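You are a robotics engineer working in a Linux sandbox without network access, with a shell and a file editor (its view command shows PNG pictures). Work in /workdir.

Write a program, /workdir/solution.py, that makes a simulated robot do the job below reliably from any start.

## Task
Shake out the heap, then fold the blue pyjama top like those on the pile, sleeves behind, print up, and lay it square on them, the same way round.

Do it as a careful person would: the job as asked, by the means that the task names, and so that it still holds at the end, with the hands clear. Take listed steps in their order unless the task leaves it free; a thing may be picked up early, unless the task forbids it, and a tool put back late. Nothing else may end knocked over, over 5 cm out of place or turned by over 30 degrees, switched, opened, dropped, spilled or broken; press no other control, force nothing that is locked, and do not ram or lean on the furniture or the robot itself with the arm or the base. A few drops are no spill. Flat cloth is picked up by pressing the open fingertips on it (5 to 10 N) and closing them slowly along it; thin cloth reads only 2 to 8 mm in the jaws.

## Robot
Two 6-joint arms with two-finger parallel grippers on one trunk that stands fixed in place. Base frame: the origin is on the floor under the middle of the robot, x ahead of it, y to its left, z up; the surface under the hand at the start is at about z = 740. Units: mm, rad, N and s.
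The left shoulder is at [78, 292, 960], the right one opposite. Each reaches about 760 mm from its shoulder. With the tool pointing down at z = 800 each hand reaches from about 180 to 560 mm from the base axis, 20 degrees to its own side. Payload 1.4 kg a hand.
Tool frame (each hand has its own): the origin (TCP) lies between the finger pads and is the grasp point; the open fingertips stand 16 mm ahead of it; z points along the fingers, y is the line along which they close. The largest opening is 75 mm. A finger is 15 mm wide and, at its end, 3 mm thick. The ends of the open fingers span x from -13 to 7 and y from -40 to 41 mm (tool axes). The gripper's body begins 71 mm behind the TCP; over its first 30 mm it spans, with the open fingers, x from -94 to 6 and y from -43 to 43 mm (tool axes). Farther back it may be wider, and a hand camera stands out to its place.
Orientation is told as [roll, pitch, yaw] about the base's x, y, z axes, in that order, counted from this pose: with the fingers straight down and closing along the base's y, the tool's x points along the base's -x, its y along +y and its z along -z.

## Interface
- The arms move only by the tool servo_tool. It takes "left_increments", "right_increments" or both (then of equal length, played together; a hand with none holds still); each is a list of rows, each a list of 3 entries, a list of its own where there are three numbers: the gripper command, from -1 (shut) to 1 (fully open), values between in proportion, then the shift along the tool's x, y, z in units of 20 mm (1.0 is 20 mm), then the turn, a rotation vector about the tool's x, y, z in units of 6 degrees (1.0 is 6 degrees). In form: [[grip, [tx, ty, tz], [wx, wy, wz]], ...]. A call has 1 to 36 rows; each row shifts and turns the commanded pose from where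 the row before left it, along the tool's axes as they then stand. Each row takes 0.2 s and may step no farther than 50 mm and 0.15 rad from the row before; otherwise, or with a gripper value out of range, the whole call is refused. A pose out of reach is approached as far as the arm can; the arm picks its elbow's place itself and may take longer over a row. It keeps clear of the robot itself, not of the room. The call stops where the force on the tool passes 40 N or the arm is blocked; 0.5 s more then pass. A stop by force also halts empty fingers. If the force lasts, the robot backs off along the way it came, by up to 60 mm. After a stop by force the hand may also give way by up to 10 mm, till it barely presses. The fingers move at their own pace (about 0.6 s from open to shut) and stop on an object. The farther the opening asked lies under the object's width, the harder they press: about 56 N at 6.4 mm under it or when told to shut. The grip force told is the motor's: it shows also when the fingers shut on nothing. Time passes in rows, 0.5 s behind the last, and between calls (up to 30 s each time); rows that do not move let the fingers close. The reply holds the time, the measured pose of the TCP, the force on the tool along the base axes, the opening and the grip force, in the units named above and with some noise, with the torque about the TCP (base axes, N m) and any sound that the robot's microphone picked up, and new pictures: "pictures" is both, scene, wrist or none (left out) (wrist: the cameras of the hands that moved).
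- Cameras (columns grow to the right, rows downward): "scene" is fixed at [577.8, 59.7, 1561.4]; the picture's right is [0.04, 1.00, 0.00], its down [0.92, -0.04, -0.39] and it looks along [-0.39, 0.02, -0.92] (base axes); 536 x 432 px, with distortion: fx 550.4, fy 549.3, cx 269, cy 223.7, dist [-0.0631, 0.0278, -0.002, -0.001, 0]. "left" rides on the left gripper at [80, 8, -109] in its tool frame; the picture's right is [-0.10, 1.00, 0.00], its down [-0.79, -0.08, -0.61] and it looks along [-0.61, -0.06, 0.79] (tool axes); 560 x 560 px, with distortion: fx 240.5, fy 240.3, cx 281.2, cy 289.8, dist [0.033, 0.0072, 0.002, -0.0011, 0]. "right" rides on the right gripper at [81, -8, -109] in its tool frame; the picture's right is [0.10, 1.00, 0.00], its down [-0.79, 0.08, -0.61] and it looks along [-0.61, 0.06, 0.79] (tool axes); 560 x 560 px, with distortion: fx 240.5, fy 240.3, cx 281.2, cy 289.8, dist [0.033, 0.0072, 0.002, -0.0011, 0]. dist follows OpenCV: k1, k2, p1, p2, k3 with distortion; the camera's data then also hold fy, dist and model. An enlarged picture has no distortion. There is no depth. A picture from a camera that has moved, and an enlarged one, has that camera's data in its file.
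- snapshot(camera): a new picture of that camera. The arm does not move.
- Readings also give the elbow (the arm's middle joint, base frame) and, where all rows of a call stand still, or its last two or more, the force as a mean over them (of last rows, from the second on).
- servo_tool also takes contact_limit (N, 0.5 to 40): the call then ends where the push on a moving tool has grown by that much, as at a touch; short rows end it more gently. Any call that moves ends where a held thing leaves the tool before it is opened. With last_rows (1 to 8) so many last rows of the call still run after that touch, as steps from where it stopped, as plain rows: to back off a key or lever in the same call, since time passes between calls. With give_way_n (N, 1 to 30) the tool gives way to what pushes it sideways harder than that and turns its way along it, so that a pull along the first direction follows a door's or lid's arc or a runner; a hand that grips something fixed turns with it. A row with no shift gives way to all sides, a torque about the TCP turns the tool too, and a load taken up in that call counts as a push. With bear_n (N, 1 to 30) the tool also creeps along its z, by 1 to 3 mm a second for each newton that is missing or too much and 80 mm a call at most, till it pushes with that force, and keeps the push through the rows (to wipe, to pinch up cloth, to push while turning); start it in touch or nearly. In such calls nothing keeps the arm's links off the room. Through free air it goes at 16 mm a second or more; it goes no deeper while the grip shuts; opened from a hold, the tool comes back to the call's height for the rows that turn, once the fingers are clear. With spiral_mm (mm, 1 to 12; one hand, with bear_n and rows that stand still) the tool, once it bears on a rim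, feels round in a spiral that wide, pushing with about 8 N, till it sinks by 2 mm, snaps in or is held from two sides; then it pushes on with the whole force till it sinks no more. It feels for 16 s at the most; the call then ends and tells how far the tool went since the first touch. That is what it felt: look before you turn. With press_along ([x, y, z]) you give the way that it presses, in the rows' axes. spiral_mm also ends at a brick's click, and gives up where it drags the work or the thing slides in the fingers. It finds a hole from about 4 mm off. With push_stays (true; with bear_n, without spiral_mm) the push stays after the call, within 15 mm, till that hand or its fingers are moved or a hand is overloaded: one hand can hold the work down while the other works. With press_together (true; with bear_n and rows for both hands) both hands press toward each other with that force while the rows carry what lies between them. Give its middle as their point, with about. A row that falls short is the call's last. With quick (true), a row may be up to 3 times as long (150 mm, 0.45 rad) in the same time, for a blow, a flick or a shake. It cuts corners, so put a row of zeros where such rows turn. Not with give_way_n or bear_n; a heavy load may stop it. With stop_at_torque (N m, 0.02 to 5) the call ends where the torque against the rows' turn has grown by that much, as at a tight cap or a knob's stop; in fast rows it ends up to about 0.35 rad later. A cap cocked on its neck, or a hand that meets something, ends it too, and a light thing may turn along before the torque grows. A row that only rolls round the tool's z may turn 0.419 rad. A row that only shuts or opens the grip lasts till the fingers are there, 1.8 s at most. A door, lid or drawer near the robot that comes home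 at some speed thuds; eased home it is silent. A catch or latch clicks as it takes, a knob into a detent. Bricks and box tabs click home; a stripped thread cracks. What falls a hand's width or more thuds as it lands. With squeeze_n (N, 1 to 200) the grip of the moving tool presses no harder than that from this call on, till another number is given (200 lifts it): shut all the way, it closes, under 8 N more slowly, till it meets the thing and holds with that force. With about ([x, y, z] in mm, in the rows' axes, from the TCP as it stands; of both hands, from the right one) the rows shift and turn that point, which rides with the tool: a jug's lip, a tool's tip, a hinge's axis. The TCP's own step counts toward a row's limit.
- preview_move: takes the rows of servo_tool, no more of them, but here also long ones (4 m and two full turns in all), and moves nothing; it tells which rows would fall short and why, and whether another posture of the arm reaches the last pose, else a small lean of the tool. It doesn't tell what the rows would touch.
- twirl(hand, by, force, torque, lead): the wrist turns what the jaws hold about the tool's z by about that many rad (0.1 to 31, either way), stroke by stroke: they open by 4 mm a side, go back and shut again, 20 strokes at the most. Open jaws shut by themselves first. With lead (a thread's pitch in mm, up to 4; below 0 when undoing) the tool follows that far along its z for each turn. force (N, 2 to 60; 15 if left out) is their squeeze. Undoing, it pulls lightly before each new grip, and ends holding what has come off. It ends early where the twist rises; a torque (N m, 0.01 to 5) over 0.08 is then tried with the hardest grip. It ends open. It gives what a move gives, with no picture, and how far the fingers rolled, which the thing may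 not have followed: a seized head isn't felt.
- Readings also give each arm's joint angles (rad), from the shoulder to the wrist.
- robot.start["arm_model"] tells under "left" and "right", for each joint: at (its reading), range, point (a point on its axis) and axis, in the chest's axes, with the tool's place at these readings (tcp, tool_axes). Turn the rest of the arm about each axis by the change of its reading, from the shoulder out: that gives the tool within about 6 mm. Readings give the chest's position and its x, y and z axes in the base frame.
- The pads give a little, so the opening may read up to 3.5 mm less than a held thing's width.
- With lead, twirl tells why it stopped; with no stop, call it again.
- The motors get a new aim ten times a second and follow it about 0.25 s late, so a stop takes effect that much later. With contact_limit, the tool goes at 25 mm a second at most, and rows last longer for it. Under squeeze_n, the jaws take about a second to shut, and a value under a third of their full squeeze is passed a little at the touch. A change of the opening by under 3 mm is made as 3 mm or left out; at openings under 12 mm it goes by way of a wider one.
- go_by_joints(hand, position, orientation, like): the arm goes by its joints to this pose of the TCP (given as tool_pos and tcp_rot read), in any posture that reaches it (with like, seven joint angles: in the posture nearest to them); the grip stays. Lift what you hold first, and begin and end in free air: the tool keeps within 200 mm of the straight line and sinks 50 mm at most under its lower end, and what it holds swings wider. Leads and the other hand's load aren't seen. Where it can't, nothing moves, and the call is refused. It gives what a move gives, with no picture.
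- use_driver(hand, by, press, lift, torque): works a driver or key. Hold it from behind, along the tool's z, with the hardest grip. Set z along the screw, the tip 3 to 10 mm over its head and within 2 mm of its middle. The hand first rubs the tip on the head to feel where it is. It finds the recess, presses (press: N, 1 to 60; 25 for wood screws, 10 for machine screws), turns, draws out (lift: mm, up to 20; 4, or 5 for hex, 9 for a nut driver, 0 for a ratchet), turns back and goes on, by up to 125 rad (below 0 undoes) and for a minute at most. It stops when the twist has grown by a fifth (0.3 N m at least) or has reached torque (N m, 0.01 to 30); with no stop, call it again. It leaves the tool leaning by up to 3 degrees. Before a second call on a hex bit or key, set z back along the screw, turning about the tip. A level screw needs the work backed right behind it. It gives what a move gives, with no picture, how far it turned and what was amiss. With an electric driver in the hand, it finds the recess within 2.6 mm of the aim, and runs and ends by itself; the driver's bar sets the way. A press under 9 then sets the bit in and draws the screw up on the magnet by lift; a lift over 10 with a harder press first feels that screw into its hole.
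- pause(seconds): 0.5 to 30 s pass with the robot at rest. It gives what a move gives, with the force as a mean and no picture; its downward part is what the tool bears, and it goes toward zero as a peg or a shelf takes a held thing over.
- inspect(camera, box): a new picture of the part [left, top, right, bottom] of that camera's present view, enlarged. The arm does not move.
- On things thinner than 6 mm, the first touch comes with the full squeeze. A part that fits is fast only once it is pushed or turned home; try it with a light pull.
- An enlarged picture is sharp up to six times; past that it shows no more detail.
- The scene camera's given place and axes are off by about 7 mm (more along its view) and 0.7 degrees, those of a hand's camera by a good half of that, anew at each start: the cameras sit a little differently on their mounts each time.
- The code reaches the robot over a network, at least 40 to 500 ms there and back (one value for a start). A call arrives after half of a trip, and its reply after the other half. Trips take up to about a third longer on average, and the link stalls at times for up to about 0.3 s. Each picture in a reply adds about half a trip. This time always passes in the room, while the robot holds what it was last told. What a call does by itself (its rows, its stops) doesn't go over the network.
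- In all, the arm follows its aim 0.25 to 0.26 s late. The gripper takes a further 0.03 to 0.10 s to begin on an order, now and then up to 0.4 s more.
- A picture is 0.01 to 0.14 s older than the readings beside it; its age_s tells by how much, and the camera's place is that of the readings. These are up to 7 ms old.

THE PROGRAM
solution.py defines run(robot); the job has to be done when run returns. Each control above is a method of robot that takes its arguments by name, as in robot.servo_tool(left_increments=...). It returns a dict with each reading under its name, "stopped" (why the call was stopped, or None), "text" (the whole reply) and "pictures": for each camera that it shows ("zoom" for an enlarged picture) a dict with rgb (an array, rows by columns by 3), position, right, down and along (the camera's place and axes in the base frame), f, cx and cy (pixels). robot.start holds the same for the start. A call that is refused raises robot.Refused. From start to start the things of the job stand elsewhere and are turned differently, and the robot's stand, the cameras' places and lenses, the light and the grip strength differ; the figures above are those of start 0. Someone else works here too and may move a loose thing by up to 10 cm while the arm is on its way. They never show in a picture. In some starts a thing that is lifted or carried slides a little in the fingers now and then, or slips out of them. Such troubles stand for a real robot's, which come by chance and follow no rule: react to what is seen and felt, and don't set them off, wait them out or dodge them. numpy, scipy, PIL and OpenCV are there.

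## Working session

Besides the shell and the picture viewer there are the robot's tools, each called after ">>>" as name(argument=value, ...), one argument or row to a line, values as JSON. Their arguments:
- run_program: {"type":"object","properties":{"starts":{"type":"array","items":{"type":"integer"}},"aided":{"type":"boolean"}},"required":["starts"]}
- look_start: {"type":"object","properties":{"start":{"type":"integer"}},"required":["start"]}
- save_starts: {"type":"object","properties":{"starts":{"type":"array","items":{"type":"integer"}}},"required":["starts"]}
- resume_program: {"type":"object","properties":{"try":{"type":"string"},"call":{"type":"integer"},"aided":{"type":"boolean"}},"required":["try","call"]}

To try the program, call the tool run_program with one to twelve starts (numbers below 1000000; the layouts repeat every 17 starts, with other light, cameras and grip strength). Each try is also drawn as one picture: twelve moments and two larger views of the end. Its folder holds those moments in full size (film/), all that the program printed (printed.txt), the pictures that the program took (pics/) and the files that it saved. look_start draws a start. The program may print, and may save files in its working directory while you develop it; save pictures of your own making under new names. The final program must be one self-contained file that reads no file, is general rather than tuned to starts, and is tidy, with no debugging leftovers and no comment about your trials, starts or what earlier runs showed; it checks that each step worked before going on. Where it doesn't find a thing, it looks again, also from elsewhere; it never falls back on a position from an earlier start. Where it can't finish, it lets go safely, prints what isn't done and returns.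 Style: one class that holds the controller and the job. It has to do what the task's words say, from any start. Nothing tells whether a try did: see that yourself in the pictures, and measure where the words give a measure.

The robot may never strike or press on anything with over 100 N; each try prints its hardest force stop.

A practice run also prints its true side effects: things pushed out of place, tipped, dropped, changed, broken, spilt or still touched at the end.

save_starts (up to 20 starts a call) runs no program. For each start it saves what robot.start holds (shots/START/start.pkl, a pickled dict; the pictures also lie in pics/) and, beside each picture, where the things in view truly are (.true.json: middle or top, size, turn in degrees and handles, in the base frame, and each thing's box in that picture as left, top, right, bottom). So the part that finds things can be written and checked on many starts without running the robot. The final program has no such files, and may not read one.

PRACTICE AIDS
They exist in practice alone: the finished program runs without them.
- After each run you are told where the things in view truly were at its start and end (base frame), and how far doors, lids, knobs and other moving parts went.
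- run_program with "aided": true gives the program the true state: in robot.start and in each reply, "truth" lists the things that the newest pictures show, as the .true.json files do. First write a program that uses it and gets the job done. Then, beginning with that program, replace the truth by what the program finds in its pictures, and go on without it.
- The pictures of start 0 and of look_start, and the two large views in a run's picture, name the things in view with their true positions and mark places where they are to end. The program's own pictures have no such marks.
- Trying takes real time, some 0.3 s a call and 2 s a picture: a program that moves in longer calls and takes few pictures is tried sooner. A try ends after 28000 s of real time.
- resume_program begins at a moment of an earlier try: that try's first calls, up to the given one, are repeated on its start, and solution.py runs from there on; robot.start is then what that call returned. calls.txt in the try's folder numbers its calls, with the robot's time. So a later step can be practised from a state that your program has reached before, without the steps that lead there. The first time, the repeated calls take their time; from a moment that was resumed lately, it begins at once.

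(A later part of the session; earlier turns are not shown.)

```bash
cd /workdir; ls; ls dev; wc -l dev/*.py solution.py; cat dev/mk.sh; cat dev/exp5.py
```

```text
dev
log.txt
old
pics
runs
shots
solution.py
start0
tmp
a_geom.py
b_arm.py
base.py
c_eye.py
common.py
d_map.py
e_hand.py
exp1.py
exp2.py
exp3.py
exp4.py
exp5.py
exp_probe.py
exp_probe2.py
exp_survey.py
fake.py
fitcal.py
fitcal2.py
fitcal3.py
fitgap.py
g_pile.py
kin.py
manh.py
mk.sh
off.py
probe3.py
push1.py
sfm.py
show.py
st.py
stage.py
vis.py
z_dev.py
   178 dev/a_geom.py
   176 dev/b_arm.py
   189 dev/base.py
   164 dev/c_eye.py
    13 dev/common.py
    56 dev/d_map.py
    88 dev/e_hand.py
    53 dev/exp1.py
   107 dev/exp2.py
   109 dev/exp3.py
   139 dev/exp4.py
   131 dev/exp5.py
    27 dev/exp_probe.py
    29 dev/exp_probe2.py
     7 dev/exp_survey.py
    44 dev/fake.py
    54 dev/fitcal.py
    26 dev/fitcal2.py
    45 dev/fitcal3.py
    41 dev/fitgap.py
    91 dev/g_pile.py
    48 dev/kin.py
    58 dev/manh.py
    20 dev/off.py
    31 dev/probe3.py
    24 dev/push1.py
    38 dev/sfm.py
     9 dev/show.py
    20 dev/st.py
    19 dev/stage.py
    30 dev/vis.py
    21 dev/z_dev.py
   918 solution.py
  3003 total
#!/bin/bash
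cd /workdir; cat dev/[a-y]_*.py dev/z_dev.py dev/common.py dev/$1.py > solution.py; python3 -m pyflakes solution.py 2>/dev/null; python3 -c "import ast;ast.parse(open('solution.py').read())"
SHIRT = np.array([(a, b * (157 - 9 * (a - 220) / 200)) for a in range(230, 410, 15) for b in (-1, 1)] + [(426, b) for b in range(-110, 111, 20)]
                 + [(0.53 * (abs(b) - 53) + 5, b) for b in (-135, -120, -105, -90, -75, -60, 60, 75, 90, 105, 120, 135)], float)
class Exp(Exp0):
    def ok(s, h, p): return s.strains({h: p})[0].max() < 4
    def see(s, name, frame, centre_s=200, z=744, hands=HANDS):
        views = s.look(frame.xy(centre_s, 0), hands); s.T()
        g = Frame(frame.origin, frame.heading, (centre_s - 350, centre_s + 350), (-350, 350))
        m = s.silhouette(views, g, z); s.dump(name, views, frame=(frame.origin, frame.heading))
        return g, m, z
    def cuffs(s, views, V):
        g = Frame((450, 0), 0, (-350, 350), (-550, 450)); m = s.silhouette(views[2:], g, 744); P = g.cells(m)
        H = cv2.convexHull(P.astype(np.float32))[:, 0]; D = np.linalg.norm(H[:, None] - H, axis=2); i, j = np.unravel_index(D.argmax(), D.shape)
        ends = sorted([g.xy(*H[i]), g.xy(*H[j])], key=lambda p: -p[1]); a = bearing(ends[0] - ends[1]); o = {}
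        for h, e, sg, inset in zip(HANDS, ends, (1, -1), (V['linset'], 20)):
            o[h] = at_height(e - sg * inset * unit(a), 743)
        gr = s.grasps_at(o, dict(left=a + 90 + V['lturn'], right=a + 90), 20); s.log('gap', gap_between(gr), 'closing', [round(wrap(bearing(gr[h][1][:, 1]) - a - 90, 180)) for h in HANDS])
        return s.pinch(gr, (g, m, 744), opening=35, hover=120)
    def stretch(s, L, x, z, tilt, widths, toe):
        for w in widths:
            s.move(s.pair(L, [(x, z, w, tilt)], toe), settle=1)
            got = np.linalg.norm(np.subtract(*[tips_of(s.pose(h)) for h in HANDS])); s.log('width', w, got)
            if w - got > 22: break
        return min(w, got + 10)
    def fit(s, g, m):
        d = (ndimage.distance_transform_edt(~m) - ndimage.distance_transform_edt(m)) * g.cell
        def f(x):
            q = Frame(x[:2], x[2]).xy(SHIRT[:, 0], SHIRT[:, 1])
            return ndimage.map_coordinates(d, [(q[:, 0] - g.s[0]) / g.cell, (q[:, 1] - g.t[0]) / g.cell], order=1, mode='nearest')
        x = least_squares(lambda x: f(x - 1000), [1000., 1000, 1000], loss='soft_l1', f_scale=8, diff_step=5e-4).x - 1000
        s.log('fit', x, 'res', f(x).round().astype(int))
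        return Frame(g.xy(x[0], x[1]), g.heading + x[2])
    def fold(s, F, O, jobs, opening, peak=0.8, end=14, sweep=0, spread=0, endtilt=10, z=742):
        """jobs: {hand: (a, b, closing, leeway)}"""
        gr = s.grasps_at({h: at_height(F.xy(*j[0]), z) for h, j in jobs.items()}, {h: None if j[2] is None else F.heading + j[2] for h, j in jobs.items()}, 25)
        if not gr: s.log('UNREACH', jobs); return False
        if len(jobs) == 1: s.park([h for h in HANDS if h not in jobs][0])
        sh = s.pinch(gr, O, opening=opening, hover=45); s.log('fold', {h: np.round(j[:2]).tolist() for h, j in jobs.items()}, 'held', sh, 'closing/tilt/level', {h: (round(wrap(bearing(p[1][:, 1]) - F.heading, 180)), round(np.degrees(np.arccos(-p[1][2, 2]))), round(57 * p[1][2, 1])) for h, p in gr.items()}, len(gr) > 1 and gap_between(gr))
        if len(sh) < len(jobs): s.let_go(list(jobs)); return False
        A = {h: F.xy(*j[0]) + sh[h] for h, j in jobs.items()}; B = {h: F.xy(*j[1]) + sh[h] for h, j in jobs.items()}
        out = {h: A[h] - np.mean(list(A.values()), axis=0) for h in A}; out = {h: o / max(np.linalg.norm(o), 1) for h, o in out.items()}
        ways = s.ways_through([({h: at_height(A[h] + (B[h] - A[h]) * k + out[h] * spread * min(1, 3 * k), 742 + end * k + peak * np.linalg.norm(B[h] - A[h]) / 2 * u) for h in jobs}, endtilt)
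                               for k, u in ((.1, .35), (.3, .8), (.5, 1), (.7, .8), (.9, .3), (1, 0))], twist=25)
        s.log('least gap', s.least_gap(s.rows_through(ways, 30)))
        ok = s.move(ways, step=30, settle=1, pictures='scene')
        s.jaws(list(jobs), 25)
        go = {h: at_height((B[h] - A[h]) / np.linalg.norm(B[h] - A[h]), 0) * sweep for h in jobs}
        s.move({h: [(s.aim(h)[0] + go[h] + 4 * UP, s.aim(h)[1]), (s.aim(h)[0] + go[h] + 70 * UP, s.aim(h)[1])] for h in jobs}, step=25)
        return ok
    def pile(s):
        for t in s.reply.get('truth', []):
            if 'orange' in t['name']: s.truth_pile = t
        return Frame(s.truth_pile['centre'], s.truth_pile['yaw'] + 90)
    def over(s, ctr, name=None):
        h = 'right'; r = np.linalg.norm(ctr - ARM_BASE[h][:2]); az = azimuth(h, ctr)
        s.travel({h: radial_pose(h, max(r - 130, 230), az, 1060, 15)}, pictures='wrist'); s.T(); s.T('orange'); Q = s.pile()
        if name == 'end': s.score(Q)
        if name: s.dump(name, [s.locate(s.view_of(h, s.reply['pictures'][h]))], frame=(Q.xy(114.5, 0), Q.heading + 180))
        return Q
    def on_table(s, p): return 999
    def score(s, Q):
        t = next((t for t in s.reply.get('truth', []) if t['name'].startswith('blue')), None)
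        if t: s.log('SCORE', 'corners', Q.st(np.array(t['corners'])).round().astype(int).tolist(), 'neck', Q.st(np.array(t['neck'])).round(), 'top', t['top_z'], 'own', Q.st(np.array(t['own_corners'])).round().astype(int).tolist())
def run(robot):
    s = Exp(robot); V = VAR[s.N]; s.log(s.N, V)
    views = s.survey(); home = s.pile(); held = s.cuffs(views, V); s.log('held', held)
    L = Frame((0, -10), 0)
    s.move({h: raised(s.aim(h), 120) for h in HANDS})
    s.move(s.pair(L, [(450, 260, 350, 30)], 15)); w = s.stretch(L, 440, 350, 35, (420, 460, 500), 15); s.shake(HANDS, -80 * UP, 2)
    s.move(s.pair(L, [(620, 280, w, 55), (560, 160, w, 40), (420, 70, w, 20), (335, 15, w, 5)], 15), step=40)
    s.let_go(HANDS)
    O = g, m, _ = s.see('flap', L, 450); P = g.cells(m); P = P[P[:, 0] > P[:, 0].max() - 110]; o = {}; C = []
    for h, sg in zip(HANDS, (1, -1)):
        c = P[np.argmax(P[:, 0] + 0.8 * sg * P[:, 1])]; C.append(c - (V['hin'][0], sg * V['hin'][1]))
        o[h] = at_height(L.xy(*C[-1]), 742)
    w = np.linalg.norm(C[0] - C[1]); s.log('hem', C, w)
    held = s.pinch(s.grasps_at(o, dict(left=90, right=90), 25), O, opening=35); s.log('held', held)
    if len(held) < 2: return
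    s.move(s.pair(L, [(560, 150, w - 10, 30), (440, 400, w - 10, 45)], 10)); w = s.stretch(L, 400, 450, 50, (w + 10,), 10); s.shake(HANDS, -80 * UP, 2); robot.snapshot(camera='scene')
    x = V['x']
    s.move(s.pair(L, [(x, 430, w, 45), (x + 20, 350, w, 35), (x + 190, 150, w, 25), (650, 14, w, 33)], 10), step=V['lstep'], settle=1)
    s.let_go(HANDS, 25, 70)
    F = Frame(L.xy(650 + V['hin'][0] - 430, 0), 0)
    g, m, _ = O = s.see('flat', F); F = s.fit(g, m); T = V['T']
    for near, far, sg in (('right', 'left', 1), ('left', 'right', -1)):
        g, m, _ = O; P = F.st(g.xy(*g.cells(m).T)); Q = P[(P[:, 0] < 230)]; Q = Q[sg * Q[:, 1] > (sg * Q[:, 1]).max() - 20]
        edge = lambda at: (sg * P[abs(P[:, 0] - at) < 5, 1]).max()
        hem = P[abs(sg * P[:, 1] - 110) < 15, 0].max() - 24
        job = lambda a, t, c, lw, more=0: ((a, sg * t), (a, sg * (2 * T - t - more)), c, lw)
        tip = (float(np.clip(Q[:, 0].mean(), 80, 170)), (sg * Q[:, 1]).max() - 18); kw = dict(opening=V['sopen'], peak=V['peak'], sweep=V['sweep'])
        if V['mode'] == 'tip':
            s.fold(F, O, {far: job(hem, edge(hem) - V['sin'], 90, 30, V['more']), near: job(*tip, None, 0)}, spread=V['spread'], **kw)
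        else:
            if V['mode'] == 'first': s.fold(F, O, {far: job(*tip, 90, 30)}, **kw); O = s.see('side', F)
            s.fold(F, O, {far: job(hem, edge(hem) - V['sin'], 90, 30, V['more']), near: job(V['pit'], edge(max(V['pit'], 215)) - V['sin'], None, 0, V['more'])}, spread=V['spread'], **kw)
            if V['mode'] == 'pit':
                g, m, _ = O = s.see('side', F); P = F.st(g.xy(*g.cells(m).T)); Q = P[(P[:, 0] < 200)]; Q = Q[sg * Q[:, 1] > (sg * Q[:, 1]).max() - 20]
                a = (Q[:, 0].mean(), (sg * Q[:, 1]).max() - 16)
                s.fold(F, O, {far: ((a[0], sg * a[1]), (tip[0], sg * (2 * T - max(tip[1], a[1]))), 90, 30)}, **kw)
        O = s.see('side', F)
    g, m, _ = O; P = F.st(g.xy(*g.cells(m).T)); jobs = {}; W = P[(P[:, 0] > 350) & (P[:, 0] < 390), 1]; mid = (W.max() + W.min()) / 2; U = P[(P[:, 0] > 60) & (P[:, 0] < 200), 1]; mid0 = (np.percentile(U, 97) + np.percentile(U, 3)) / 2
    top = np.percentile(P[:, 0], 0.3); s.log('strip', W.min(), W.max(), U.min(), U.max(), 'top', top)
    for h, sg in zip(HANDS, (1, -1)):
        t = (W.max() - W.min()) / 2 - V['hside']; a = P[abs(P[:, 1] - mid - sg * t) < 12, 0].max() - 20
        jobs[h] = ((a, mid + sg * t), (2 * (top + V['L']) - a, mid0 + sg * t), 90, 30)
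    s.fold(F, O, jobs, V['hopen'], peak=V['hpeak'], end=28, spread=5, endtilt=20)
    g, m, _ = s.see('hem', F, 120, 750); s.park('left')
    c = home.heading; goal = np.array([420, F.xy(120, 0)[1] - 135 - 95 * abs(np.cos(np.radians(c))) - 115 * abs(np.sin(np.radians(c)))])
    s.press_depth = V['press']; s.log('drawn', s.draw_pile(home, Frame(goal, c * V['keep']))); Q = s.over(goal, 'pile'); s.T('green')
    g, m, _ = O = s.see('hem', F, 120, 750); P = F.st(g.xy(*g.cells(m).T)); far = np.percentile(P[abs(P[:, 1]) < 60, 0], 99); W = P[(P[:, 0] > far - 60) & (P[:, 0] < far - 25), 1]; s.log('size', P.min(0), P.max(0), far, W.min(), W.max())
    C = dict(left=(far - V['tin'], W.max() - V['tside']), right=(far - V['tin'], W.min() + V['tside'])); w = C['left'][1] - C['right'][1]
    gr = s.grasps_at({h: at_height(F.xy(*C[h]), 744) for h in HANDS}, dict(left=F.heading + V['tclose'], right=F.heading - V['tclose']), 20, 15)
    held = s.pinch(gr, O, opening=V['topen'], depth=14); s.log('held', held, gap_between(gr))
    if len(held) < 2: return
    spin = {h: wrap(bearing(gr[h][1][:, 1]) - 90 - F.heading) for h in HANDS}; s.log('spin', spin); G = Frame(F.xy(0, (W.max() + W.min()) / 2), F.heading)
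    ways = s.ways_through(s.abreast(G, [(far - 40, 100, w, 20), (far - 110, 210, w, 25), (far - 130, 320, w, 30)]), twist=25); s.log('gap', s.least_gap(s.rows_through(ways, 35))); s.move(ways, step=35, settle=1, pictures='scene')
    ways = s.ways_through(s.abreast(Q, [(110, 310, w, 45), (105, 260, w, 45), (45, 225, w, 40), (-35, 160, w, 35), (-85, 95, w, V['pt']), (-100, 57, w, V['pt'])]), wrap(Q.heading - F.heading), twist=25); s.log('gap', s.least_gap(s.rows_through(ways, 35)), 'end closing', [round(wrap(bearing(ways[h][-1][1][:, 1]) - 90 - Q.heading)) for h in HANDS])
    s.move(ways, step=25, settle=1, pictures='scene')
    s.jaws(HANDS, V['ropen']); away = {h: at_height(unit(Q.heading + sg * 90), 0) for h, sg in zip(HANDS, (1, -1))}
    s.move({h: backed(s.aim(h), 30) for h in HANDS}, step=20)
    s.move(s.ways_through([({h: tips_of(s.aim(h)) + away[h] * 40 + UP * 70 for h in HANDS}, 10)], twist=40), step=30)
    s.park('left'); Q = s.over(Q.origin, 'end')
    for k in range(4):
        if np.linalg.norm(Q.origin - home.origin) < 12: break
        t0 = time.time(); way, to = s.push_plan(Q, home); s.log('push', Q.origin, Q.heading, '->', to.origin, to.heading, 'cpu', round(time.time() - t0, 1), way and [round(np.degrees(np.arccos(-p[1][2, 2]))) for p in way])
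        if not way: break
        s.push_pile(way); Q = s.over(to.origin, 'end'); s.T('green')
    s.log('home', home.origin, home.heading)
B = dict(linset=10, lturn=-40, hin=(20, 22), x=270, lstep=48, T=92, mode='tip', sin=14, sopen=32, more=6, peak=0.8, sweep=0, spread=5, pit=220, hside=26, L=222, hopen=40, hpeak=0.85, tin=10, tside=22, tclose=0, topen=50, pt=30, press=22, keep=1, ropen=25)
VAR = {3: dict(B, keep=0), 5: dict(B, sweep=25, press=30), 11: dict(B, mode='pit', keep=0, press=30), 14: dict(B, spread=12, tclose=45), 15: dict(B, sin=8, sopen=40, topen=70, tin=15),
       20: dict(B, mode='first', pit=240, tclose=90), 22: dict(B, mode='pit', pit=200, sweep=25, tin=5), 28: dict(B, sin=8, sweep=25, peak=0.6, hpeak=0.6, tclose=90, topen=35, tside=16, tin=16),
       8: dict(B, mode='pit', sin=8, spread=10, topen=35, keep=0.3), 13: dict(B, peak=1.0, hpeak=1.0, spread=0, topen=70, pt=45), 4: dict(B, mode='pit', pit=240, sweep=25, sin=8, pt=10), 6: dict(B, x=300, sweep=15, tclose=45, tside=14, topen=60)}
```

```bash
cd /workdir; cat dev/a_geom.py dev/b_arm.py
```

```text
"""Shakes out a crumpled pyjama top, folds it and lays it on the pile of folded ones.

Units are mm, degrees and N, in the robot's base frame. A pose is (position, rotation matrix) of a
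hand's TCP. On the garment, s runs from the collar to the hem and t across it from its middle.
"""
import itertools

import cv2
import numpy as np
from scipy import ndimage
from scipy.optimize import least_squares
from scipy.spatial.transform import Rotation

HANDS = ("left", "right")
TABLE_Z = 740.0
PILE_Z = 782.0
PILE_HALF = np.array([114.5, 94.5])
UP = np.array([0.0, 0.0, 1.0])
FINGERS_DOWN = np.diag([-1.0, 1.0, -1.0])
FINGERTIPS = np.array([-3.0, 0.0, 16.0])
OPEN_TIP = np.array([5.1, 39.6, 16.0])
WRIST_TO_TCP = np.array([44.0, 0.0, 166.3])
ARM_BASE = {"left": np.array([60.0, 300.0, 960.0]), "right": np.array([60.0, -300.0, 960.0])}
SHOULDER, UPPER_ARM, FOREARM, FOREARM_BEND, WRIST = 20.0, 264.0, 252.24, 0.24018, 73.9
JOINT_MIN = np.array([-2.58, -1.535, 0.6, -1.535, 0.035, -2.059])
JOINT_MAX = np.array([2.58, 2.059, 3.054, 1.535, 3.106, 2.059])
PLATFORM = np.array([262.0, 494.0, 935.0])
# Spheres that wrap an arm: link (upper arm, forearm, wrist, tool), x and z on it, radius, and how far the centre
# stays from the platform and from the table.
SPHERE_LINK, SPHERE_X, SPHERE_Z, SPHERE_RADIUS, PLATFORM_GAP, TABLE_GAP = np.array([
    [0, 190, 0, 40, 0, 0], [0, 266, 0, 55, 0, 0], [1, 68, 43, 52, 50, 50], [1, 122, 34, 38, 50, 50],
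    [1, 184, 12, 33, 45, 50], [1, 256, 0, 42, 50, 60], [2, 0, -78, 38, 22, 60], [2, 50, -82, 35, 22, 40],
    [2, 90, -88, 29, 22, 40], [3, -44, -130, 42, 22, 60], [3, -44, -90, 52, 22, 55], [3, -28, -55, 42, 22, 38],
    [3, -10, -25, 26, 22, 15], [3, 0, 0, 20, 22, -99], [3, 25, -115, 18, 22, 25], [3, 80, -109, 22, 22, 26]]).T


def turn(axis, degrees):
    """Rotation matrix about the x (0), y (1) or z (2) axis."""
    c, s = np.cos(np.radians(degrees)), np.sin(np.radians(degrees))
    i, j = (axis + 1) % 3, (axis + 2) % 3
    matrix = np.eye(3)
    matrix[i, i], matrix[i, j], matrix[j, i], matrix[j, j] = c, -s, s, c
    return matrix


def from_rotvec(vector):
    return Rotation.from_rotvec(vector).as_matrix()


def to_rotvec(matrix):
    return Rotation.from_matrix(matrix).as_rotvec()


def unit(degrees):
    return np.array([np.cos(np.radians(degrees)), np.sin(np.radians(degrees))])


def bearing(vector):
    return float(np.degrees(np.arctan2(vector[1], vector[0])))


def wrap(degrees, period=360.0):
    return (degrees + period / 2) % period - period / 2


def at_height(xy, z):
    return np.array([xy[0], xy[1], z], float)


def attitude(heading, tilt, spin=0.0):
    """Fingers that lean by tilt toward the heading; at no spin they close across the heading."""
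    return turn(2, heading) @ turn(1, -tilt) @ turn(2, spin) @ FINGERS_DOWN


def joints_for(hand, pose):
    """Joint angles (rad) that give a pose; where the arm is too short, the elbow's lies far beyond its range."""
    position, rotation = pose[:2]
    wrist = position - rotation @ WRIST_TO_TCP - ARM_BASE[hand]
    pan = np.arctan2(wrist[1], wrist[0])
    into_plane = turn(2, -np.degrees(pan))
    fingers, wrist = into_plane @ rotation[:, 2], into_plane @ wrist
    side, pitch = np.arcsin(np.clip(fingers[1], -1, 1)), np.arctan2(fingers[0], -fingers[2])
    u, v = wrist[0] - SHOULDER - WRIST * np.sin(pitch), wrist[2] + WRIST * np.cos(pitch)
    span = np.hypot(u, v)
    cosine = (UPPER_ARM ** 2 + span ** 2 - FOREARM ** 2) / (2 * UPPER_ARM * span)
    upper = np.arctan2(v, u) + np.arccos(np.clip(cosine, -1, 1))
    fore = np.arctan2(v - UPPER_ARM * np.sin(upper), u - UPPER_ARM * np.cos(upper)) - FOREARM_BEND
    lacking = max(span - UPPER_ARM - FOREARM, 0) / 50
    roll = (turn(1, -np.degrees(pitch)) @ turn(0, np.degrees(side))).T @ into_plane @ rotation @ FINGERS_DOWN
    return np.array([pan, np.pi / 2 - upper, upper - fore - lacking, np.pi / 2 + fore - pitch, np.pi / 2 + side,
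                     np.arctan2(roll[1, 0], roll[0, 0])])


def pose_for(hand, joints):
    upper = np.pi / 2 - joints[1]
    fore = upper - joints[2] + FOREARM_BEND
    pitch = np.pi - joints[1] - joints[2] - joints[3]
    wrist = np.array([SHOULDER + UPPER_ARM * np.cos(upper) + FOREARM * np.cos(fore) + WRIST * np.sin(pitch), 0.0,
                      UPPER_ARM * np.sin(upper) + FOREARM * np.sin(fore) - WRIST * np.cos(pitch)])
    pan = turn(2, np.degrees(joints[0]))
    rotation = (pan @ turn(1, -np.degrees(pitch)) @ turn(0, np.degrees(joints[4]) - 90)
                @ turn(2, np.degrees(joints[5])) @ FINGERS_DOWN)
    return ARM_BASE[hand] + pan @ wrist + rotation @ WRIST_TO_TCP, rotation


def spheres(hand, pose, joints):
    """Centres of the spheres that wrap an arm."""
    upper = np.pi / 2 - joints[1]
    slopes = np.exp(1j * np.array([upper, upper - joints[2] + FOREARM_BEND, np.pi - joints[1:4].sum()]))
    starts = SHOULDER + np.cumsum([0, UPPER_ARM * slopes[0], FOREARM * slopes[1]])
    on_arm = SPHERE_LINK < 3
    link = SPHERE_LINK[on_arm]
    flat = starts[link] + slopes[link] * (SPHERE_X + 1j * SPHERE_Z)[on_arm]
    arm = ARM_BASE[hand] + np.array([flat.real * np.cos(joints[0]), flat.real * np.sin(joints[0]), flat.imag]).T
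    return np.vstack([arm, pose[0] + np.array([SPHERE_X, SPHERE_Z]).T[~on_arm] @ pose[1][:, ::2].T])


def sphere_gaps(left, right):
    return np.linalg.norm(left[:, None] - right, axis=2) - SPHERE_RADIUS[:, None] - SPHERE_RADIUS


def gap_between(poses):
    """The free space between the two arms at {hand: pose}."""
    return float(sphere_gaps(*(spheres(hand, poses[hand], joints_for(hand, poses[hand])) for hand in HANDS)).min())


def tips_of(pose):
    return pose[0] + pose[1] @ FINGERTIPS


def on_tips(point, rotation):
    """The pose whose lowest fingertip edge is at a point."""
    return np.array(point, float) - rotation @ FINGERTIPS + UP * 9 * abs(rotation[2, 0]), rotation


def raised(pose, height):
    return pose[0] + UP * height, pose[1]


def backed(pose, distance):
    return pose[0] - distance * pose[1][:, 2], pose[1]


def azimuth(hand, point):
    return bearing(np.asarray(point)[:2] - ARM_BASE[hand][:2])


def radial_pose(hand, radius, azimuth, z, tilt, spin=0.0):
    return at_height(ARM_BASE[hand][:2] + radius * unit(azimuth), z), attitude(azimuth, tilt, spin)


class Unfinished(Exception):
    """The job cannot go on; the message tells why."""


class Frame:
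    """Plane coordinates (s, t) with their origin and the heading of s in the base frame, and a grid on them."""

    def __init__(self, origin, heading, s_range=(-400, 400), t_range=(-400, 400), cell=2.0):
        self.origin, self.heading, self.cell = np.array(origin[:2], float), heading, cell
        self.s, self.t = np.arange(*s_range, cell), np.arange(*t_range, cell)
        self.shape = len(self.s), len(self.t)

    def xy(self, s, t):
        return self.origin + np.multiply.outer(s, unit(self.heading)) + np.multiply.outer(t, unit(self.heading + 90))

    def st(self, xy):
        return (np.asarray(xy)[..., :2] - self.origin) @ np.array([unit(self.heading), unit(self.heading + 90)]).T

    def points(self, z):
        return np.dstack([self.xy(*np.meshgrid(self.s, self.t, indexing="ij")), np.full(self.shape, z)])

    def cells(self, mask):
        """The (s, t) of a mask's cells."""
        return np.c_[self.s[rows], self.t[columns]]




class TopFolder:
    """The controller of both arms and their cameras, and the folding job."""

    def __init__(self, robot):
        self.robot = robot
        self.reply = robot.start
        self.wrist_error = {hand: np.zeros(6) for hand in HANDS}
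        self.mount_error = {hand: np.zeros(3) for hand in HANDS}
        self.seat_error = {hand: np.zeros(3) for hand in HANDS}
        self.opening = {hand: float(self.reply[hand + "_finger_gap"]) for hand in HANDS}
        self.sent = {hand: self.read_pose(hand) for hand in HANDS}
        self.white = {}
        self.room_yaw = None
        self.table = None

    # ------------------------------------------------------------------ postures

    def read_pose(self, hand):
        rotation = Rotation.from_euler("xyz", self.reply[hand + "_tcp_rot"]).as_matrix() @ FINGERS_DOWN
        return np.array(self.reply[hand + "_tool_pos"], float), rotation

    def shifted(self, hand, pose, sign):
        """Turns a pose as read into the true one (sign 1), or a true one into its reading (sign -1)."""
        joints = joints_for(hand, pose)
        return pose_for(hand, joints + sign * self.wrist_error[hand]) if joints[2] > FOREARM_BEND else pose[:2]

    def pose(self, hand):
        return self.shifted(hand, self.read_pose(hand), 1)

    def aim(self, hand):
        return self.shifted(hand, self.sent[hand], 1)

    def strains(self, poses, floor=TABLE_Z):
        """By how much poses (about mm) pass the margins kept from the joints' ends, the platform and the table.

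        The second result tells how far the two arms come inside the margin between them.
        """
        own, centres = [], {}
        for hand, pose in poses.items():
            joints = joints_for(hand, pose)
            centres[hand] = spheres(hand, pose, joints)
            joints = joints - self.wrist_error[hand]
            beyond = np.abs(centres[hand][:, :2]) - PLATFORM[:2]
            clear = np.sqrt((np.maximum(beyond, 0) ** 2).sum(axis=1) + (centres[hand][:, 2] - PLATFORM[2]) ** 2)
            clear += 0.6 * np.clip(beyond.max(axis=1), -60, 0)
            own += [(0.1 - np.minimum(joints - JOINT_MIN, JOINT_MAX - joints)) * 120, PLATFORM_GAP - clear,
                    TABLE_GAP + floor - centres[hand][:, 2]]
        mutual = 45 - sphere_gaps(centres["left"], centres["right"]).min(axis=1) if len(poses) == 2 else np.zeros(1)
        return np.maximum(np.concatenate(own), 0), np.maximum(mutual, 0)

    def arranged(self, points, wishes, guesses=None, twist=15.0, lean=25.0, level=1.0, floor=TABLE_Z, rises=(0,)):
        """Poses with the fingertips at points that fit the arms, turned as near to the wished rotations as can be.

        twist and lean tell by how many degrees they may readily differ; level, how far (sine) the closing line may
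        slope. Gives the cost and the poses; the cost is infinite where they do not fit.
        """
        hands, guesses = list(points), guesses or wishes

        def poses_of(values):
            return {hand: on_tips(points[hand], from_rotvec(values[3 * index:][:3]) @ guesses[hand])
                    for index, hand in enumerate(hands)}

        def misfit(values):
            poses = poses_of(values)
            parts = [values / 1.2]
            for rise in rises:
                own, mutual = self.strains({hand: raised(pose, rise) for hand, pose in poses.items()}, floor)
                parts += [own, mutual / 8]
            for hand, (_, rotation) in poses.items():
                turned = wrap(bearing(rotation[:, 1]) - bearing(wishes[hand][:, 1]))
                parts += [[turned / twist, rotation[2, 1] / level], (rotation - wishes[hand])[:, 2] / np.radians(lean)]
            return np.concatenate(parts)

        fit = least_squares(misfit, np.zeros(3 * len(hands)), x_scale=0.3, ftol=1e-3, xtol=1e-3, max_nfev=40)
        poses = poses_of(fit.x)
        own, mutual = self.strains(poses, floor)
        return (fit.cost if own.max() < 7 and mutual.max() < 38 else np.inf), poses

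    def eased(self, hand, pose):
        """The pose, leant and turned as far as the arm needs to fit."""
        if self.strains({hand: pose})[0].max() < 7:
            return pose
        point = tips_of(pose) - UP * 9 * abs(pose[1][2, 0])
        cost, poses = self.arranged({hand: point}, {hand: pose[1]})
        if np.isinf(cost):
            raise Unfinished("a place is out of the %s arm's reach" % hand)
        return poses[hand]

    # ------------------------------------------------------------------ moves

    def play(self, paths, **options):
        """Plays lists of (position, rotation, opening), one entry a row; tells whether all of it was done."""
        count = len(next(iter(paths.values())))
        if count > 36:
            return (self.play({hand: path[:count // 2] for hand, path in paths.items()}, **options)
                    and self.play({hand: path[count // 2:] for hand, path in paths.items()}, **options))
        ends, rows = {}, {}
        for hand, path in paths.items():
            position, rotation = self.sent[hand]
            rows[hand + "_increments"] = steps = []
            for entry in path:
                next_position, next_rotation = self.shifted(hand, entry, -1)
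                steps.append([float(np.clip(entry[2] / 37.5 - 1, -1, 1)),
                              (rotation.T @ (next_position - position) / 20).tolist(),
                              (to_rotvec(rotation.T @ next_rotation) / np.radians(6)).tolist()])
                position, rotation = next_position, next_rotation
            ends[hand] = position, rotation
        self.reply = self.robot.servo_tool(**rows, **options)
        done = not self.reply["stopped"] and "out of reach" not in self.reply["text"]
        for hand, path in paths.items():
            self.sent[hand] = ends[hand] if done else self.read_pose(hand)
            self.opening[hand] = path[-1][2]
        return done

    @staticmethod
    def between(hand, start, end, count, by_joints):
        shares = np.arange(1, count + 1) / count
        if by_joints:
            first, last = joints_for(hand, start), joints_for(hand, end)
            return [pose_for(hand, first + (last - first) * share) for share in shares]
        twist = to_rotvec(start[1].T @ end[1])
        return [(start[0] + (end[0] - start[0]) * share, start[1] @ from_rotvec(twist * share)) for share in shares]

    def rows_through(self, ways, step, by_joints=False, max_turn=0.135):
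        """Cuts equally long lists of poses into rows that the hands can play together."""
        paths = {hand: [] for hand in ways}
        here = {hand: self.aim(hand) for hand in ways}
        for index in range(len(next(iter(ways.values())))):
            count = 1
            while True:
                legs = {hand: self.between(hand, here[hand], ways[hand][index], count, by_joints) for hand in ways}
                need = max(max(np.linalg.norm(b[0] - a[0]) / step, np.linalg.norm(to_rotvec(a[1].T @ b[1])) / max_turn)
                           for hand, leg in legs.items() for a, b in zip([here[hand]] + leg, leg))
                if need <= 1:
                    break
                if count > 100:
                    raise Unfinished("there is no smooth way to a pose")
                count = max(count + 1, int(count * need))
            for hand, leg in legs.items():
                paths[hand] += [pose + (self.opening[hand],) for pose in leg]
                here[hand] = leg[-1]
        return paths

    def move(self, ways, step=45.0, by_joints=False, settle=0, **options):
        """Moves hands through poses ({hand: pose or list of poses}), then rests for some rows."""
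        ways = {hand: [self.eased(hand, pose) for pose in (way if isinstance(way, list) else [way])]
                for hand, way in ways.items()}
        paths = self.rows_through(ways, step, by_joints, 0.4 if options.get("quick") else 0.135)
        return self.play({hand: path + path[-1:] * settle for hand, path in paths.items()}, **options)

    def least_gap(self, paths):
        """The least free space between the arms along paths; a hand that has none stands still."""
        count = len(next(iter(paths.values())))
        return min(gap_between({hand: paths[hand][row] if hand in paths else self.aim(hand) for hand in HANDS})
                   for row in range(count))

    def travel(self, poses, **options):
        """Moves free hands to poses by their joints: together, or one after the other where that is safer."""
        ways = {hand: [self.eased(hand, pose)] for hand, pose in poses.items()}
        if len(poses) == 2:
            plans = [ways] + [{hand: (way if hand == first else [self.aim(hand)]) + way for hand, way in ways.items()}
                              for first in HANDS]
            ways = max(plans, key=lambda plan: min(self.least_gap(self.rows_through(plan, 45, True)), 45) // 5)
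        return self.move(ways, by_joints=True, settle=1, **options)

    def jaws(self, hands, opening):
        return self.play({hand: [self.aim(hand) + (opening,)] for hand in hands})

    def holds(self, hand):
        return self.reply[hand + "_finger_gap"] > 0.7

    def park(self, hand):
        self.travel({hand: radial_pose(hand, 230, 0, 1090, 25)})
```

```bash
cd /workdir; cat dev/c_eye.py dev/d_map.py
```

```text
    # --------------------------------------------------------------- cameras

    def view_of(self, camera, picture):
        """A picture with its lens and, for a hand's camera, the joints and the camera's seat on the tool."""
        left, _, right = np.linalg.svd(np.array([picture["right"], picture["down"], picture["along"]], float).T)
        view = dict(camera=camera, rgb=self.balanced(camera, picture["rgb"]), position=np.array(picture["position"], float),
                    rotation=left @ right, dist=np.array(picture.get("dist", np.zeros(5)), float),
                    lens=np.array([[picture["f"], 0, picture["cx"]],
                                   [0, picture.get("fy", picture["f"]), picture["cy"]], [0, 0, 1]], float))
        if camera in HANDS:
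            position, rotation = self.read_pose(camera)
            view["joints"] = joints_for(camera, (position, rotation))
            view["seat"] = rotation.T @ (view["position"] - position), rotation.T @ view["rotation"]
        view["lines"] = self.find_lines(view)
        return view

    def balanced(self, camera, rgb):
        """The picture with the pale surroundings of that camera's first picture as grey of value 1."""
        rgb = rgb.astype(np.float32)
        if camera not in self.white:
            value = rgb.mean(axis=2)
            self.white[camera] = np.median(rgb[value > np.percentile(value, 75)], axis=0)
        return rgb / self.white[camera]

    @staticmethod
    def rays(view, pixels):
        """Unit rays through pixels, in the camera's axes."""
        flat = cv2.undistortPoints(np.asarray(pixels, float).reshape(-1, 1, 2), view["lens"], view["dist"])
        rays = np.c_[flat.reshape(-1, 2), np.ones(len(flat))]
        return rays / np.linalg.norm(rays, axis=1)[:, None]

    @staticmethod
    def project(view, points):
        """Pixels at which points appear; far outside the picture for points that the lens doesn't cover."""
        local = (points - view["position"]) @ view["rotation"]
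        depth = np.maximum(local[..., 2], 1e-3)
        x, y = local[..., 0] / depth, local[..., 1] / depth
        covered = x * x + y * y < 3.5
        x, y = np.where(covered, x, 2.0), np.where(covered, y, 2.0)
        k1, k2, p1, p2, k3 = view["dist"]
        r2 = x * x + y * y
        gain = 1 + r2 * (k1 + r2 * (k2 + r2 * k3))
        u = view["lens"][0, 0] * (x * gain + 2 * p1 * x * y + p2 * (r2 + 2 * x * x)) + view["lens"][0, 2]
        v = view["lens"][1, 1] * (y * gain + p1 * (r2 + 2 * y * y) + 2 * p2 * x * y) + view["lens"][1, 2]
        return np.where(covered, u, -99).astype(np.float32), np.where(covered, v, -99).astype(np.float32)

    def find_lines(self, view):
        """Straight edges of the room: the rays to their two ends and their lengths in pixels."""
        rgb = cv2.GaussianBlur(view["rgb"], (0, 0), 0.8)
        grey = rgb.mean(axis=2)
        white = np.percentile(grey, 99)
        stretched = np.clip((grey / white - 0.25) * 340, 0, 255).astype(np.uint8)
        found = cv2.createLineSegmentDetector(0, 0.8, 0.6, 0.6).detect(stretched)[0]
        ends = np.zeros((0, 2, 2)) if found is None else found.reshape(-1, 2, 2)
        other = (rgb.max(axis=2) < 0.3 * white) | (rgb[..., 2] > 1.3 * rgb[..., 0])
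        other = cv2.dilate(other.astype(np.uint8), np.ones((9, 9)))
        along = ends[:, :1] + (ends[:, 1:] - ends[:, :1]) * np.linspace(0, 1, 7)[:, None]
        on_other = ndimage.map_coordinates(other, [along[..., 1], along[..., 0]], order=0, mode="nearest")
        length = np.linalg.norm(ends[:, 0] - ends[:, 1], axis=1)
        keep = (length > 18) & (on_other.mean(axis=1) < 0.5)
        if not keep.any():
            return np.zeros((0, 3)), np.zeros((0, 3)), np.zeros(0)
        return self.rays(view, ends[keep, 0]), self.rays(view, ends[keep, 1]), length[keep]

    @staticmethod
    def line_planes(view):
        """Normals of the planes through the camera and each line, and how far (rad) each may be off."""
        first, second, length = view["lines"]
        normals = np.cross(first, second)
        return normals / np.linalg.norm(normals, axis=1)[:, None], 0.002 + 0.35 / length

    def line_score(self, view, rotations, blur):
        """How well the lines run along the room's axes under each camera-to-room rotation."""
        normals, error = self.line_planes(view)
        off = np.abs(np.einsum("mij,nj->mni", rotations, normals)).min(axis=2)
        return (np.sqrt(view["lines"][2]) * np.exp(-0.5 * (off / np.hypot(error, blur)) ** 2)).sum(axis=1)

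    def align(self, view, guess, leeway, blurs):
        """Refines a camera-to-room rotation on the lines; gives it with its information matrix."""
        normals, error = self.line_planes(view)
        rotation = guess
        for blur in blurs:
            turned = normals @ rotation.T
            axis = np.abs(turned).argmin(axis=1)
            off, spread = turned[np.arange(len(turned)), axis], np.hypot(error, blur)
            weight = 1 / spread ** 2 / (1 + (off / spread / 2) ** 2) ** 2
            slope = np.cross(turned, np.eye(3)[axis])
            information = slope.T @ (slope * weight[:, None]) + np.eye(3) / leeway ** 2
            pull = slope.T @ (weight * off) + to_rotvec(rotation @ guess.T) / leeway ** 2
            rotation = from_rotvec(-np.linalg.solve(information, pull)) @ rotation
        return rotation, information

    def camera_pose(self, view, wrist_error, mount_error):
        position, rotation = pose_for(view["camera"], view["joints"] + wrist_error)
        seat = view["seat"][0] + self.seat_error[view["camera"]]
        return position + rotation @ seat, rotation @ from_rotvec(mount_error) @ view["seat"][1]

    def seat_camera(self, hand, views):
        """Finds where a camera truly sits on its hand from where the open fingertips show in its views."""
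        views = [view for view in views if view["camera"] == hand]
        grey = np.max([cv2.GaussianBlur(view["rgb"].mean(axis=2), (0, 0), 0.6) for view in views], axis=0)
        seat, rotation = views[0]["seat"]
        on_tool = dict(views[0], position=seat, rotation=from_rotvec(self.mount_error[hand]) @ rotation)
        tips = []
        for side in (-1, 1):
            grid = Frame((0, side * OPEN_TIP[1]), 0, (-35, 30), (-18, 18), 0.25)
            patch = cv2.remap(grey, *self.project(on_tool, grid.points(OPEN_TIP[2])), cv2.INTER_LINEAR)
            finger = grid.cells(patch <= (np.percentile(patch, 3) + np.percentile(patch, 80)) / 2)
            tips.append(at_height(grid.xy(*finger[finger[:, 0] > finger[:, 0].max() - 2].mean(axis=0)), OPEN_TIP[2]))
        scale = 2 * OPEN_TIP[1] / np.linalg.norm(tips[1] - tips[0])
        error = OPEN_TIP * (1, 0, 1) - scale * (np.mean(tips, axis=0) - seat) - seat
        if np.linalg.norm(error) < 20:
            self.seat_error[hand] = error

    def calibrate(self, views):
        """Finds the room's yaw and the offsets of the wrist joints from the room's straight lines."""
        views = [view for view in views if view["camera"] in HANDS and len(view["lines"][2]) > 10]
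        span = np.radians(np.arange(-7.5, 7.6, 1.5))
        leans = from_rotvec(np.stack(np.meshgrid(span, span, [0.0]), -1).reshape(-1, 3))
        yaws = np.arange(-45, 45, 1.5)
        tries = np.array([turn(2, -yaw) for yaw in yaws])[:, None] @ leans
        scores = [self.line_score(view, tries.reshape(-1, 3, 3) @ view["rotation"], 0.012).reshape(len(yaws), -1)
                  for view in views]
        yaw = yaws[np.argmax(ndimage.gaussian_filter1d(sum(score.max(axis=1) for score in scores), 1, mode="wrap"))]
        tries = (np.array([turn(2, -yaw - step) for step in np.arange(-6, 6.1, 1.5)])[:, None] @ leans).reshape(-1, 3, 3)
        measured = []
        for view in views:
            guesses = tries @ view["rotation"]
            best = np.argsort(-self.line_score(view, guesses, 0.012))[:6]
            fits = [self.align(view, guess, 0.07, (0.02, 0.012, 0.008, 0.004, 0.002, 0, 0)) for guess in guesses[best]]
            rotation, information = max(fits, key=lambda fit: self.line_score(view, fit[0][None], 0.002)[0])
            spread = np.linalg.inv(information) + np.eye(3) * np.radians(0.25) ** 2
            measured.append((view, rotation, np.linalg.cholesky(np.linalg.inv(spread)).T))

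        def unpack(values, hand):
            own = values[1 + 6 * HANDS.index(hand):][:6]
            return np.r_[0, 0, 0, own[:3]], own[3:]

        def misfit(values):
            parts = [values[1:] / np.radians([3, 3, 3, 0.4, 0.4, 0.4] * 2)]
            for view, rotation, weight in measured:
                modelled = turn(2, -values[0]) @ self.camera_pose(view, *unpack(values, view["camera"]))[1]
                off = weight @ to_rotvec(rotation @ modelled.T)
                parts.append(off / (1 + off @ off / 9) ** 0.4)
            return np.concatenate(parts)

        fit = least_squares(misfit, np.r_[yaw, np.zeros(12)], x_scale=np.r_[1, np.full(12, 0.02)])
        self.room_yaw = fit.x[0]
        for hand in HANDS:
            self.wrist_error[hand], self.mount_error[hand] = unpack(fit.x, hand)
            self.seat_camera(hand, views)

    def locate(self, view):
        """Gives a view its true place and axes."""
        to_room = turn(2, -self.room_yaw)
        if view["camera"] in HANDS:
            hand = view["camera"]
            _, rotation = self.camera_pose(view, self.wrist_error[hand], self.mount_error[hand])
            refined = to_room.T @ self.align(view, to_room @ rotation, 0.007, (0.015, 0.008, 0.004, 0.002, 0))[0]
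            sag = to_rotvec(refined @ rotation.T)[:2] @ unit(np.degrees(view["joints"][0]) + 90)
            wrist_error = self.wrist_error[hand] + [0, 0, 0, sag, 0, 0]
            view["position"] = self.camera_pose(view, wrist_error, self.mount_error[hand])[0]
            view["rotation"] = refined
        return view
    @staticmethod
    def colours(view):
        """Masks of a picture: the blue top with its print, other coloured things, the robot's dark parts."""
        red, green, blue = cv2.GaussianBlur(view["rgb"], (0, 0), 0.7).transpose(2, 0, 1)
        top = (blue > 1.45 * red + 0.015) & (blue > 1.15 * green)
        top = ndimage.binary_fill_holes(cv2.morphologyEx(top.astype(np.uint8), cv2.MORPH_CLOSE, np.ones((3, 3))))
        brightest, dullest = np.maximum(np.maximum(red, green), blue), np.minimum(np.minimum(red, green), blue)
        other = ~top & (brightest > 1.5 * dullest + 0.03)
        dark = cv2.morphologyEx((~top & ~other & (brightest < 0.4)).astype(np.uint8), cv2.MORPH_OPEN, np.ones((4, 4)))
        return top, other, cv2.dilate(dark, np.ones((7, 7))) > 0

    def blue_cells(self, view, grid, z):
        """Which cells of a grid at height z a view shows, and which of them are blue."""
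        top, _, dark = self.colours(view)
        u, v = self.project(view, grid.points(z))
        seen = cv2.remap((~dark).astype(np.uint8), u, v, cv2.INTER_NEAREST) > 0
        return seen, cv2.remap(top.astype(np.float32), u, v, cv2.INTER_LINEAR, borderMode=cv2.BORDER_REPLICATE) > 0.5

    def outline_shift(self, view, outline, point):
        """How far an outline (grid, mask, z) lies off near a point in a close view, and how well it then fits."""
        grid, mask, z = outline
        patch = Frame(point, 0, (-40, 40), (-40, 40), 1.0)
        seen, blue = self.blue_cells(view, patch, z)
        wider = Frame(point, 0, (-64, 64), (-64, 64), 1.0)
        cells = (grid.st(wider.points(z)) - (grid.s[0], grid.t[0])) / grid.cell
        known = ndimage.map_coordinates(mask.astype(np.float32), cells.transpose(2, 0, 1), order=1)
        weight = seen * np.exp(-np.add.outer(patch.s ** 2, patch.t ** 2) / (2 * 22 ** 2))
        if weight.sum() < 300:
            return np.zeros(2), 1.0
        match = cv2.matchTemplate(2 * known - 1, (weight * (2 * blue - 1) / weight.sum()).astype(np.float32), cv2.TM_CCORR)
        shifts = np.stack(np.meshgrid(*[np.arange(24, -25, -1.0)] * 2, indexing="ij"), axis=-1)
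        best = np.unravel_index(np.argmax(match - 1.5e-4 * (shifts ** 2).sum(axis=2)), match.shape)
        return shifts[best], float(match[best])

    def silhouette(self, views, grid, z):
        """The cells of a grid at height z that are blue in every view that shows them."""
        blue, bare = np.zeros(grid.shape, bool), np.zeros(grid.shape, bool)
        for view in views:
            seen, is_top = self.blue_cells(view, grid, z)
            blue |= seen & is_top
            bare |= seen & ~is_top
        labels, count = ndimage.label(ndimage.binary_opening(blue & ~bare))
        if count == 0:
            return np.zeros(grid.shape, bool)
        return ndimage.binary_fill_holes(labels == 1 + np.argmax(np.bincount(labels.ravel())[1:]))

    def look(self, centre, hands=HANDS):
        """Moves hands to where their cameras overlook a place, and gives their located views."""
        poses = {}
        for hand in hands:
            offset = centre - ARM_BASE[hand][:2]
            radius = np.clip(np.linalg.norm(offset) - 260, 200, 420)
            poses[hand] = radial_pose(hand, radius, bearing(offset), 1110, 27)
        self.travel(poses, pictures="wrist")
        return [self.locate(self.view_of(hand, self.reply["pictures"][hand])) for hand in hands]
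```

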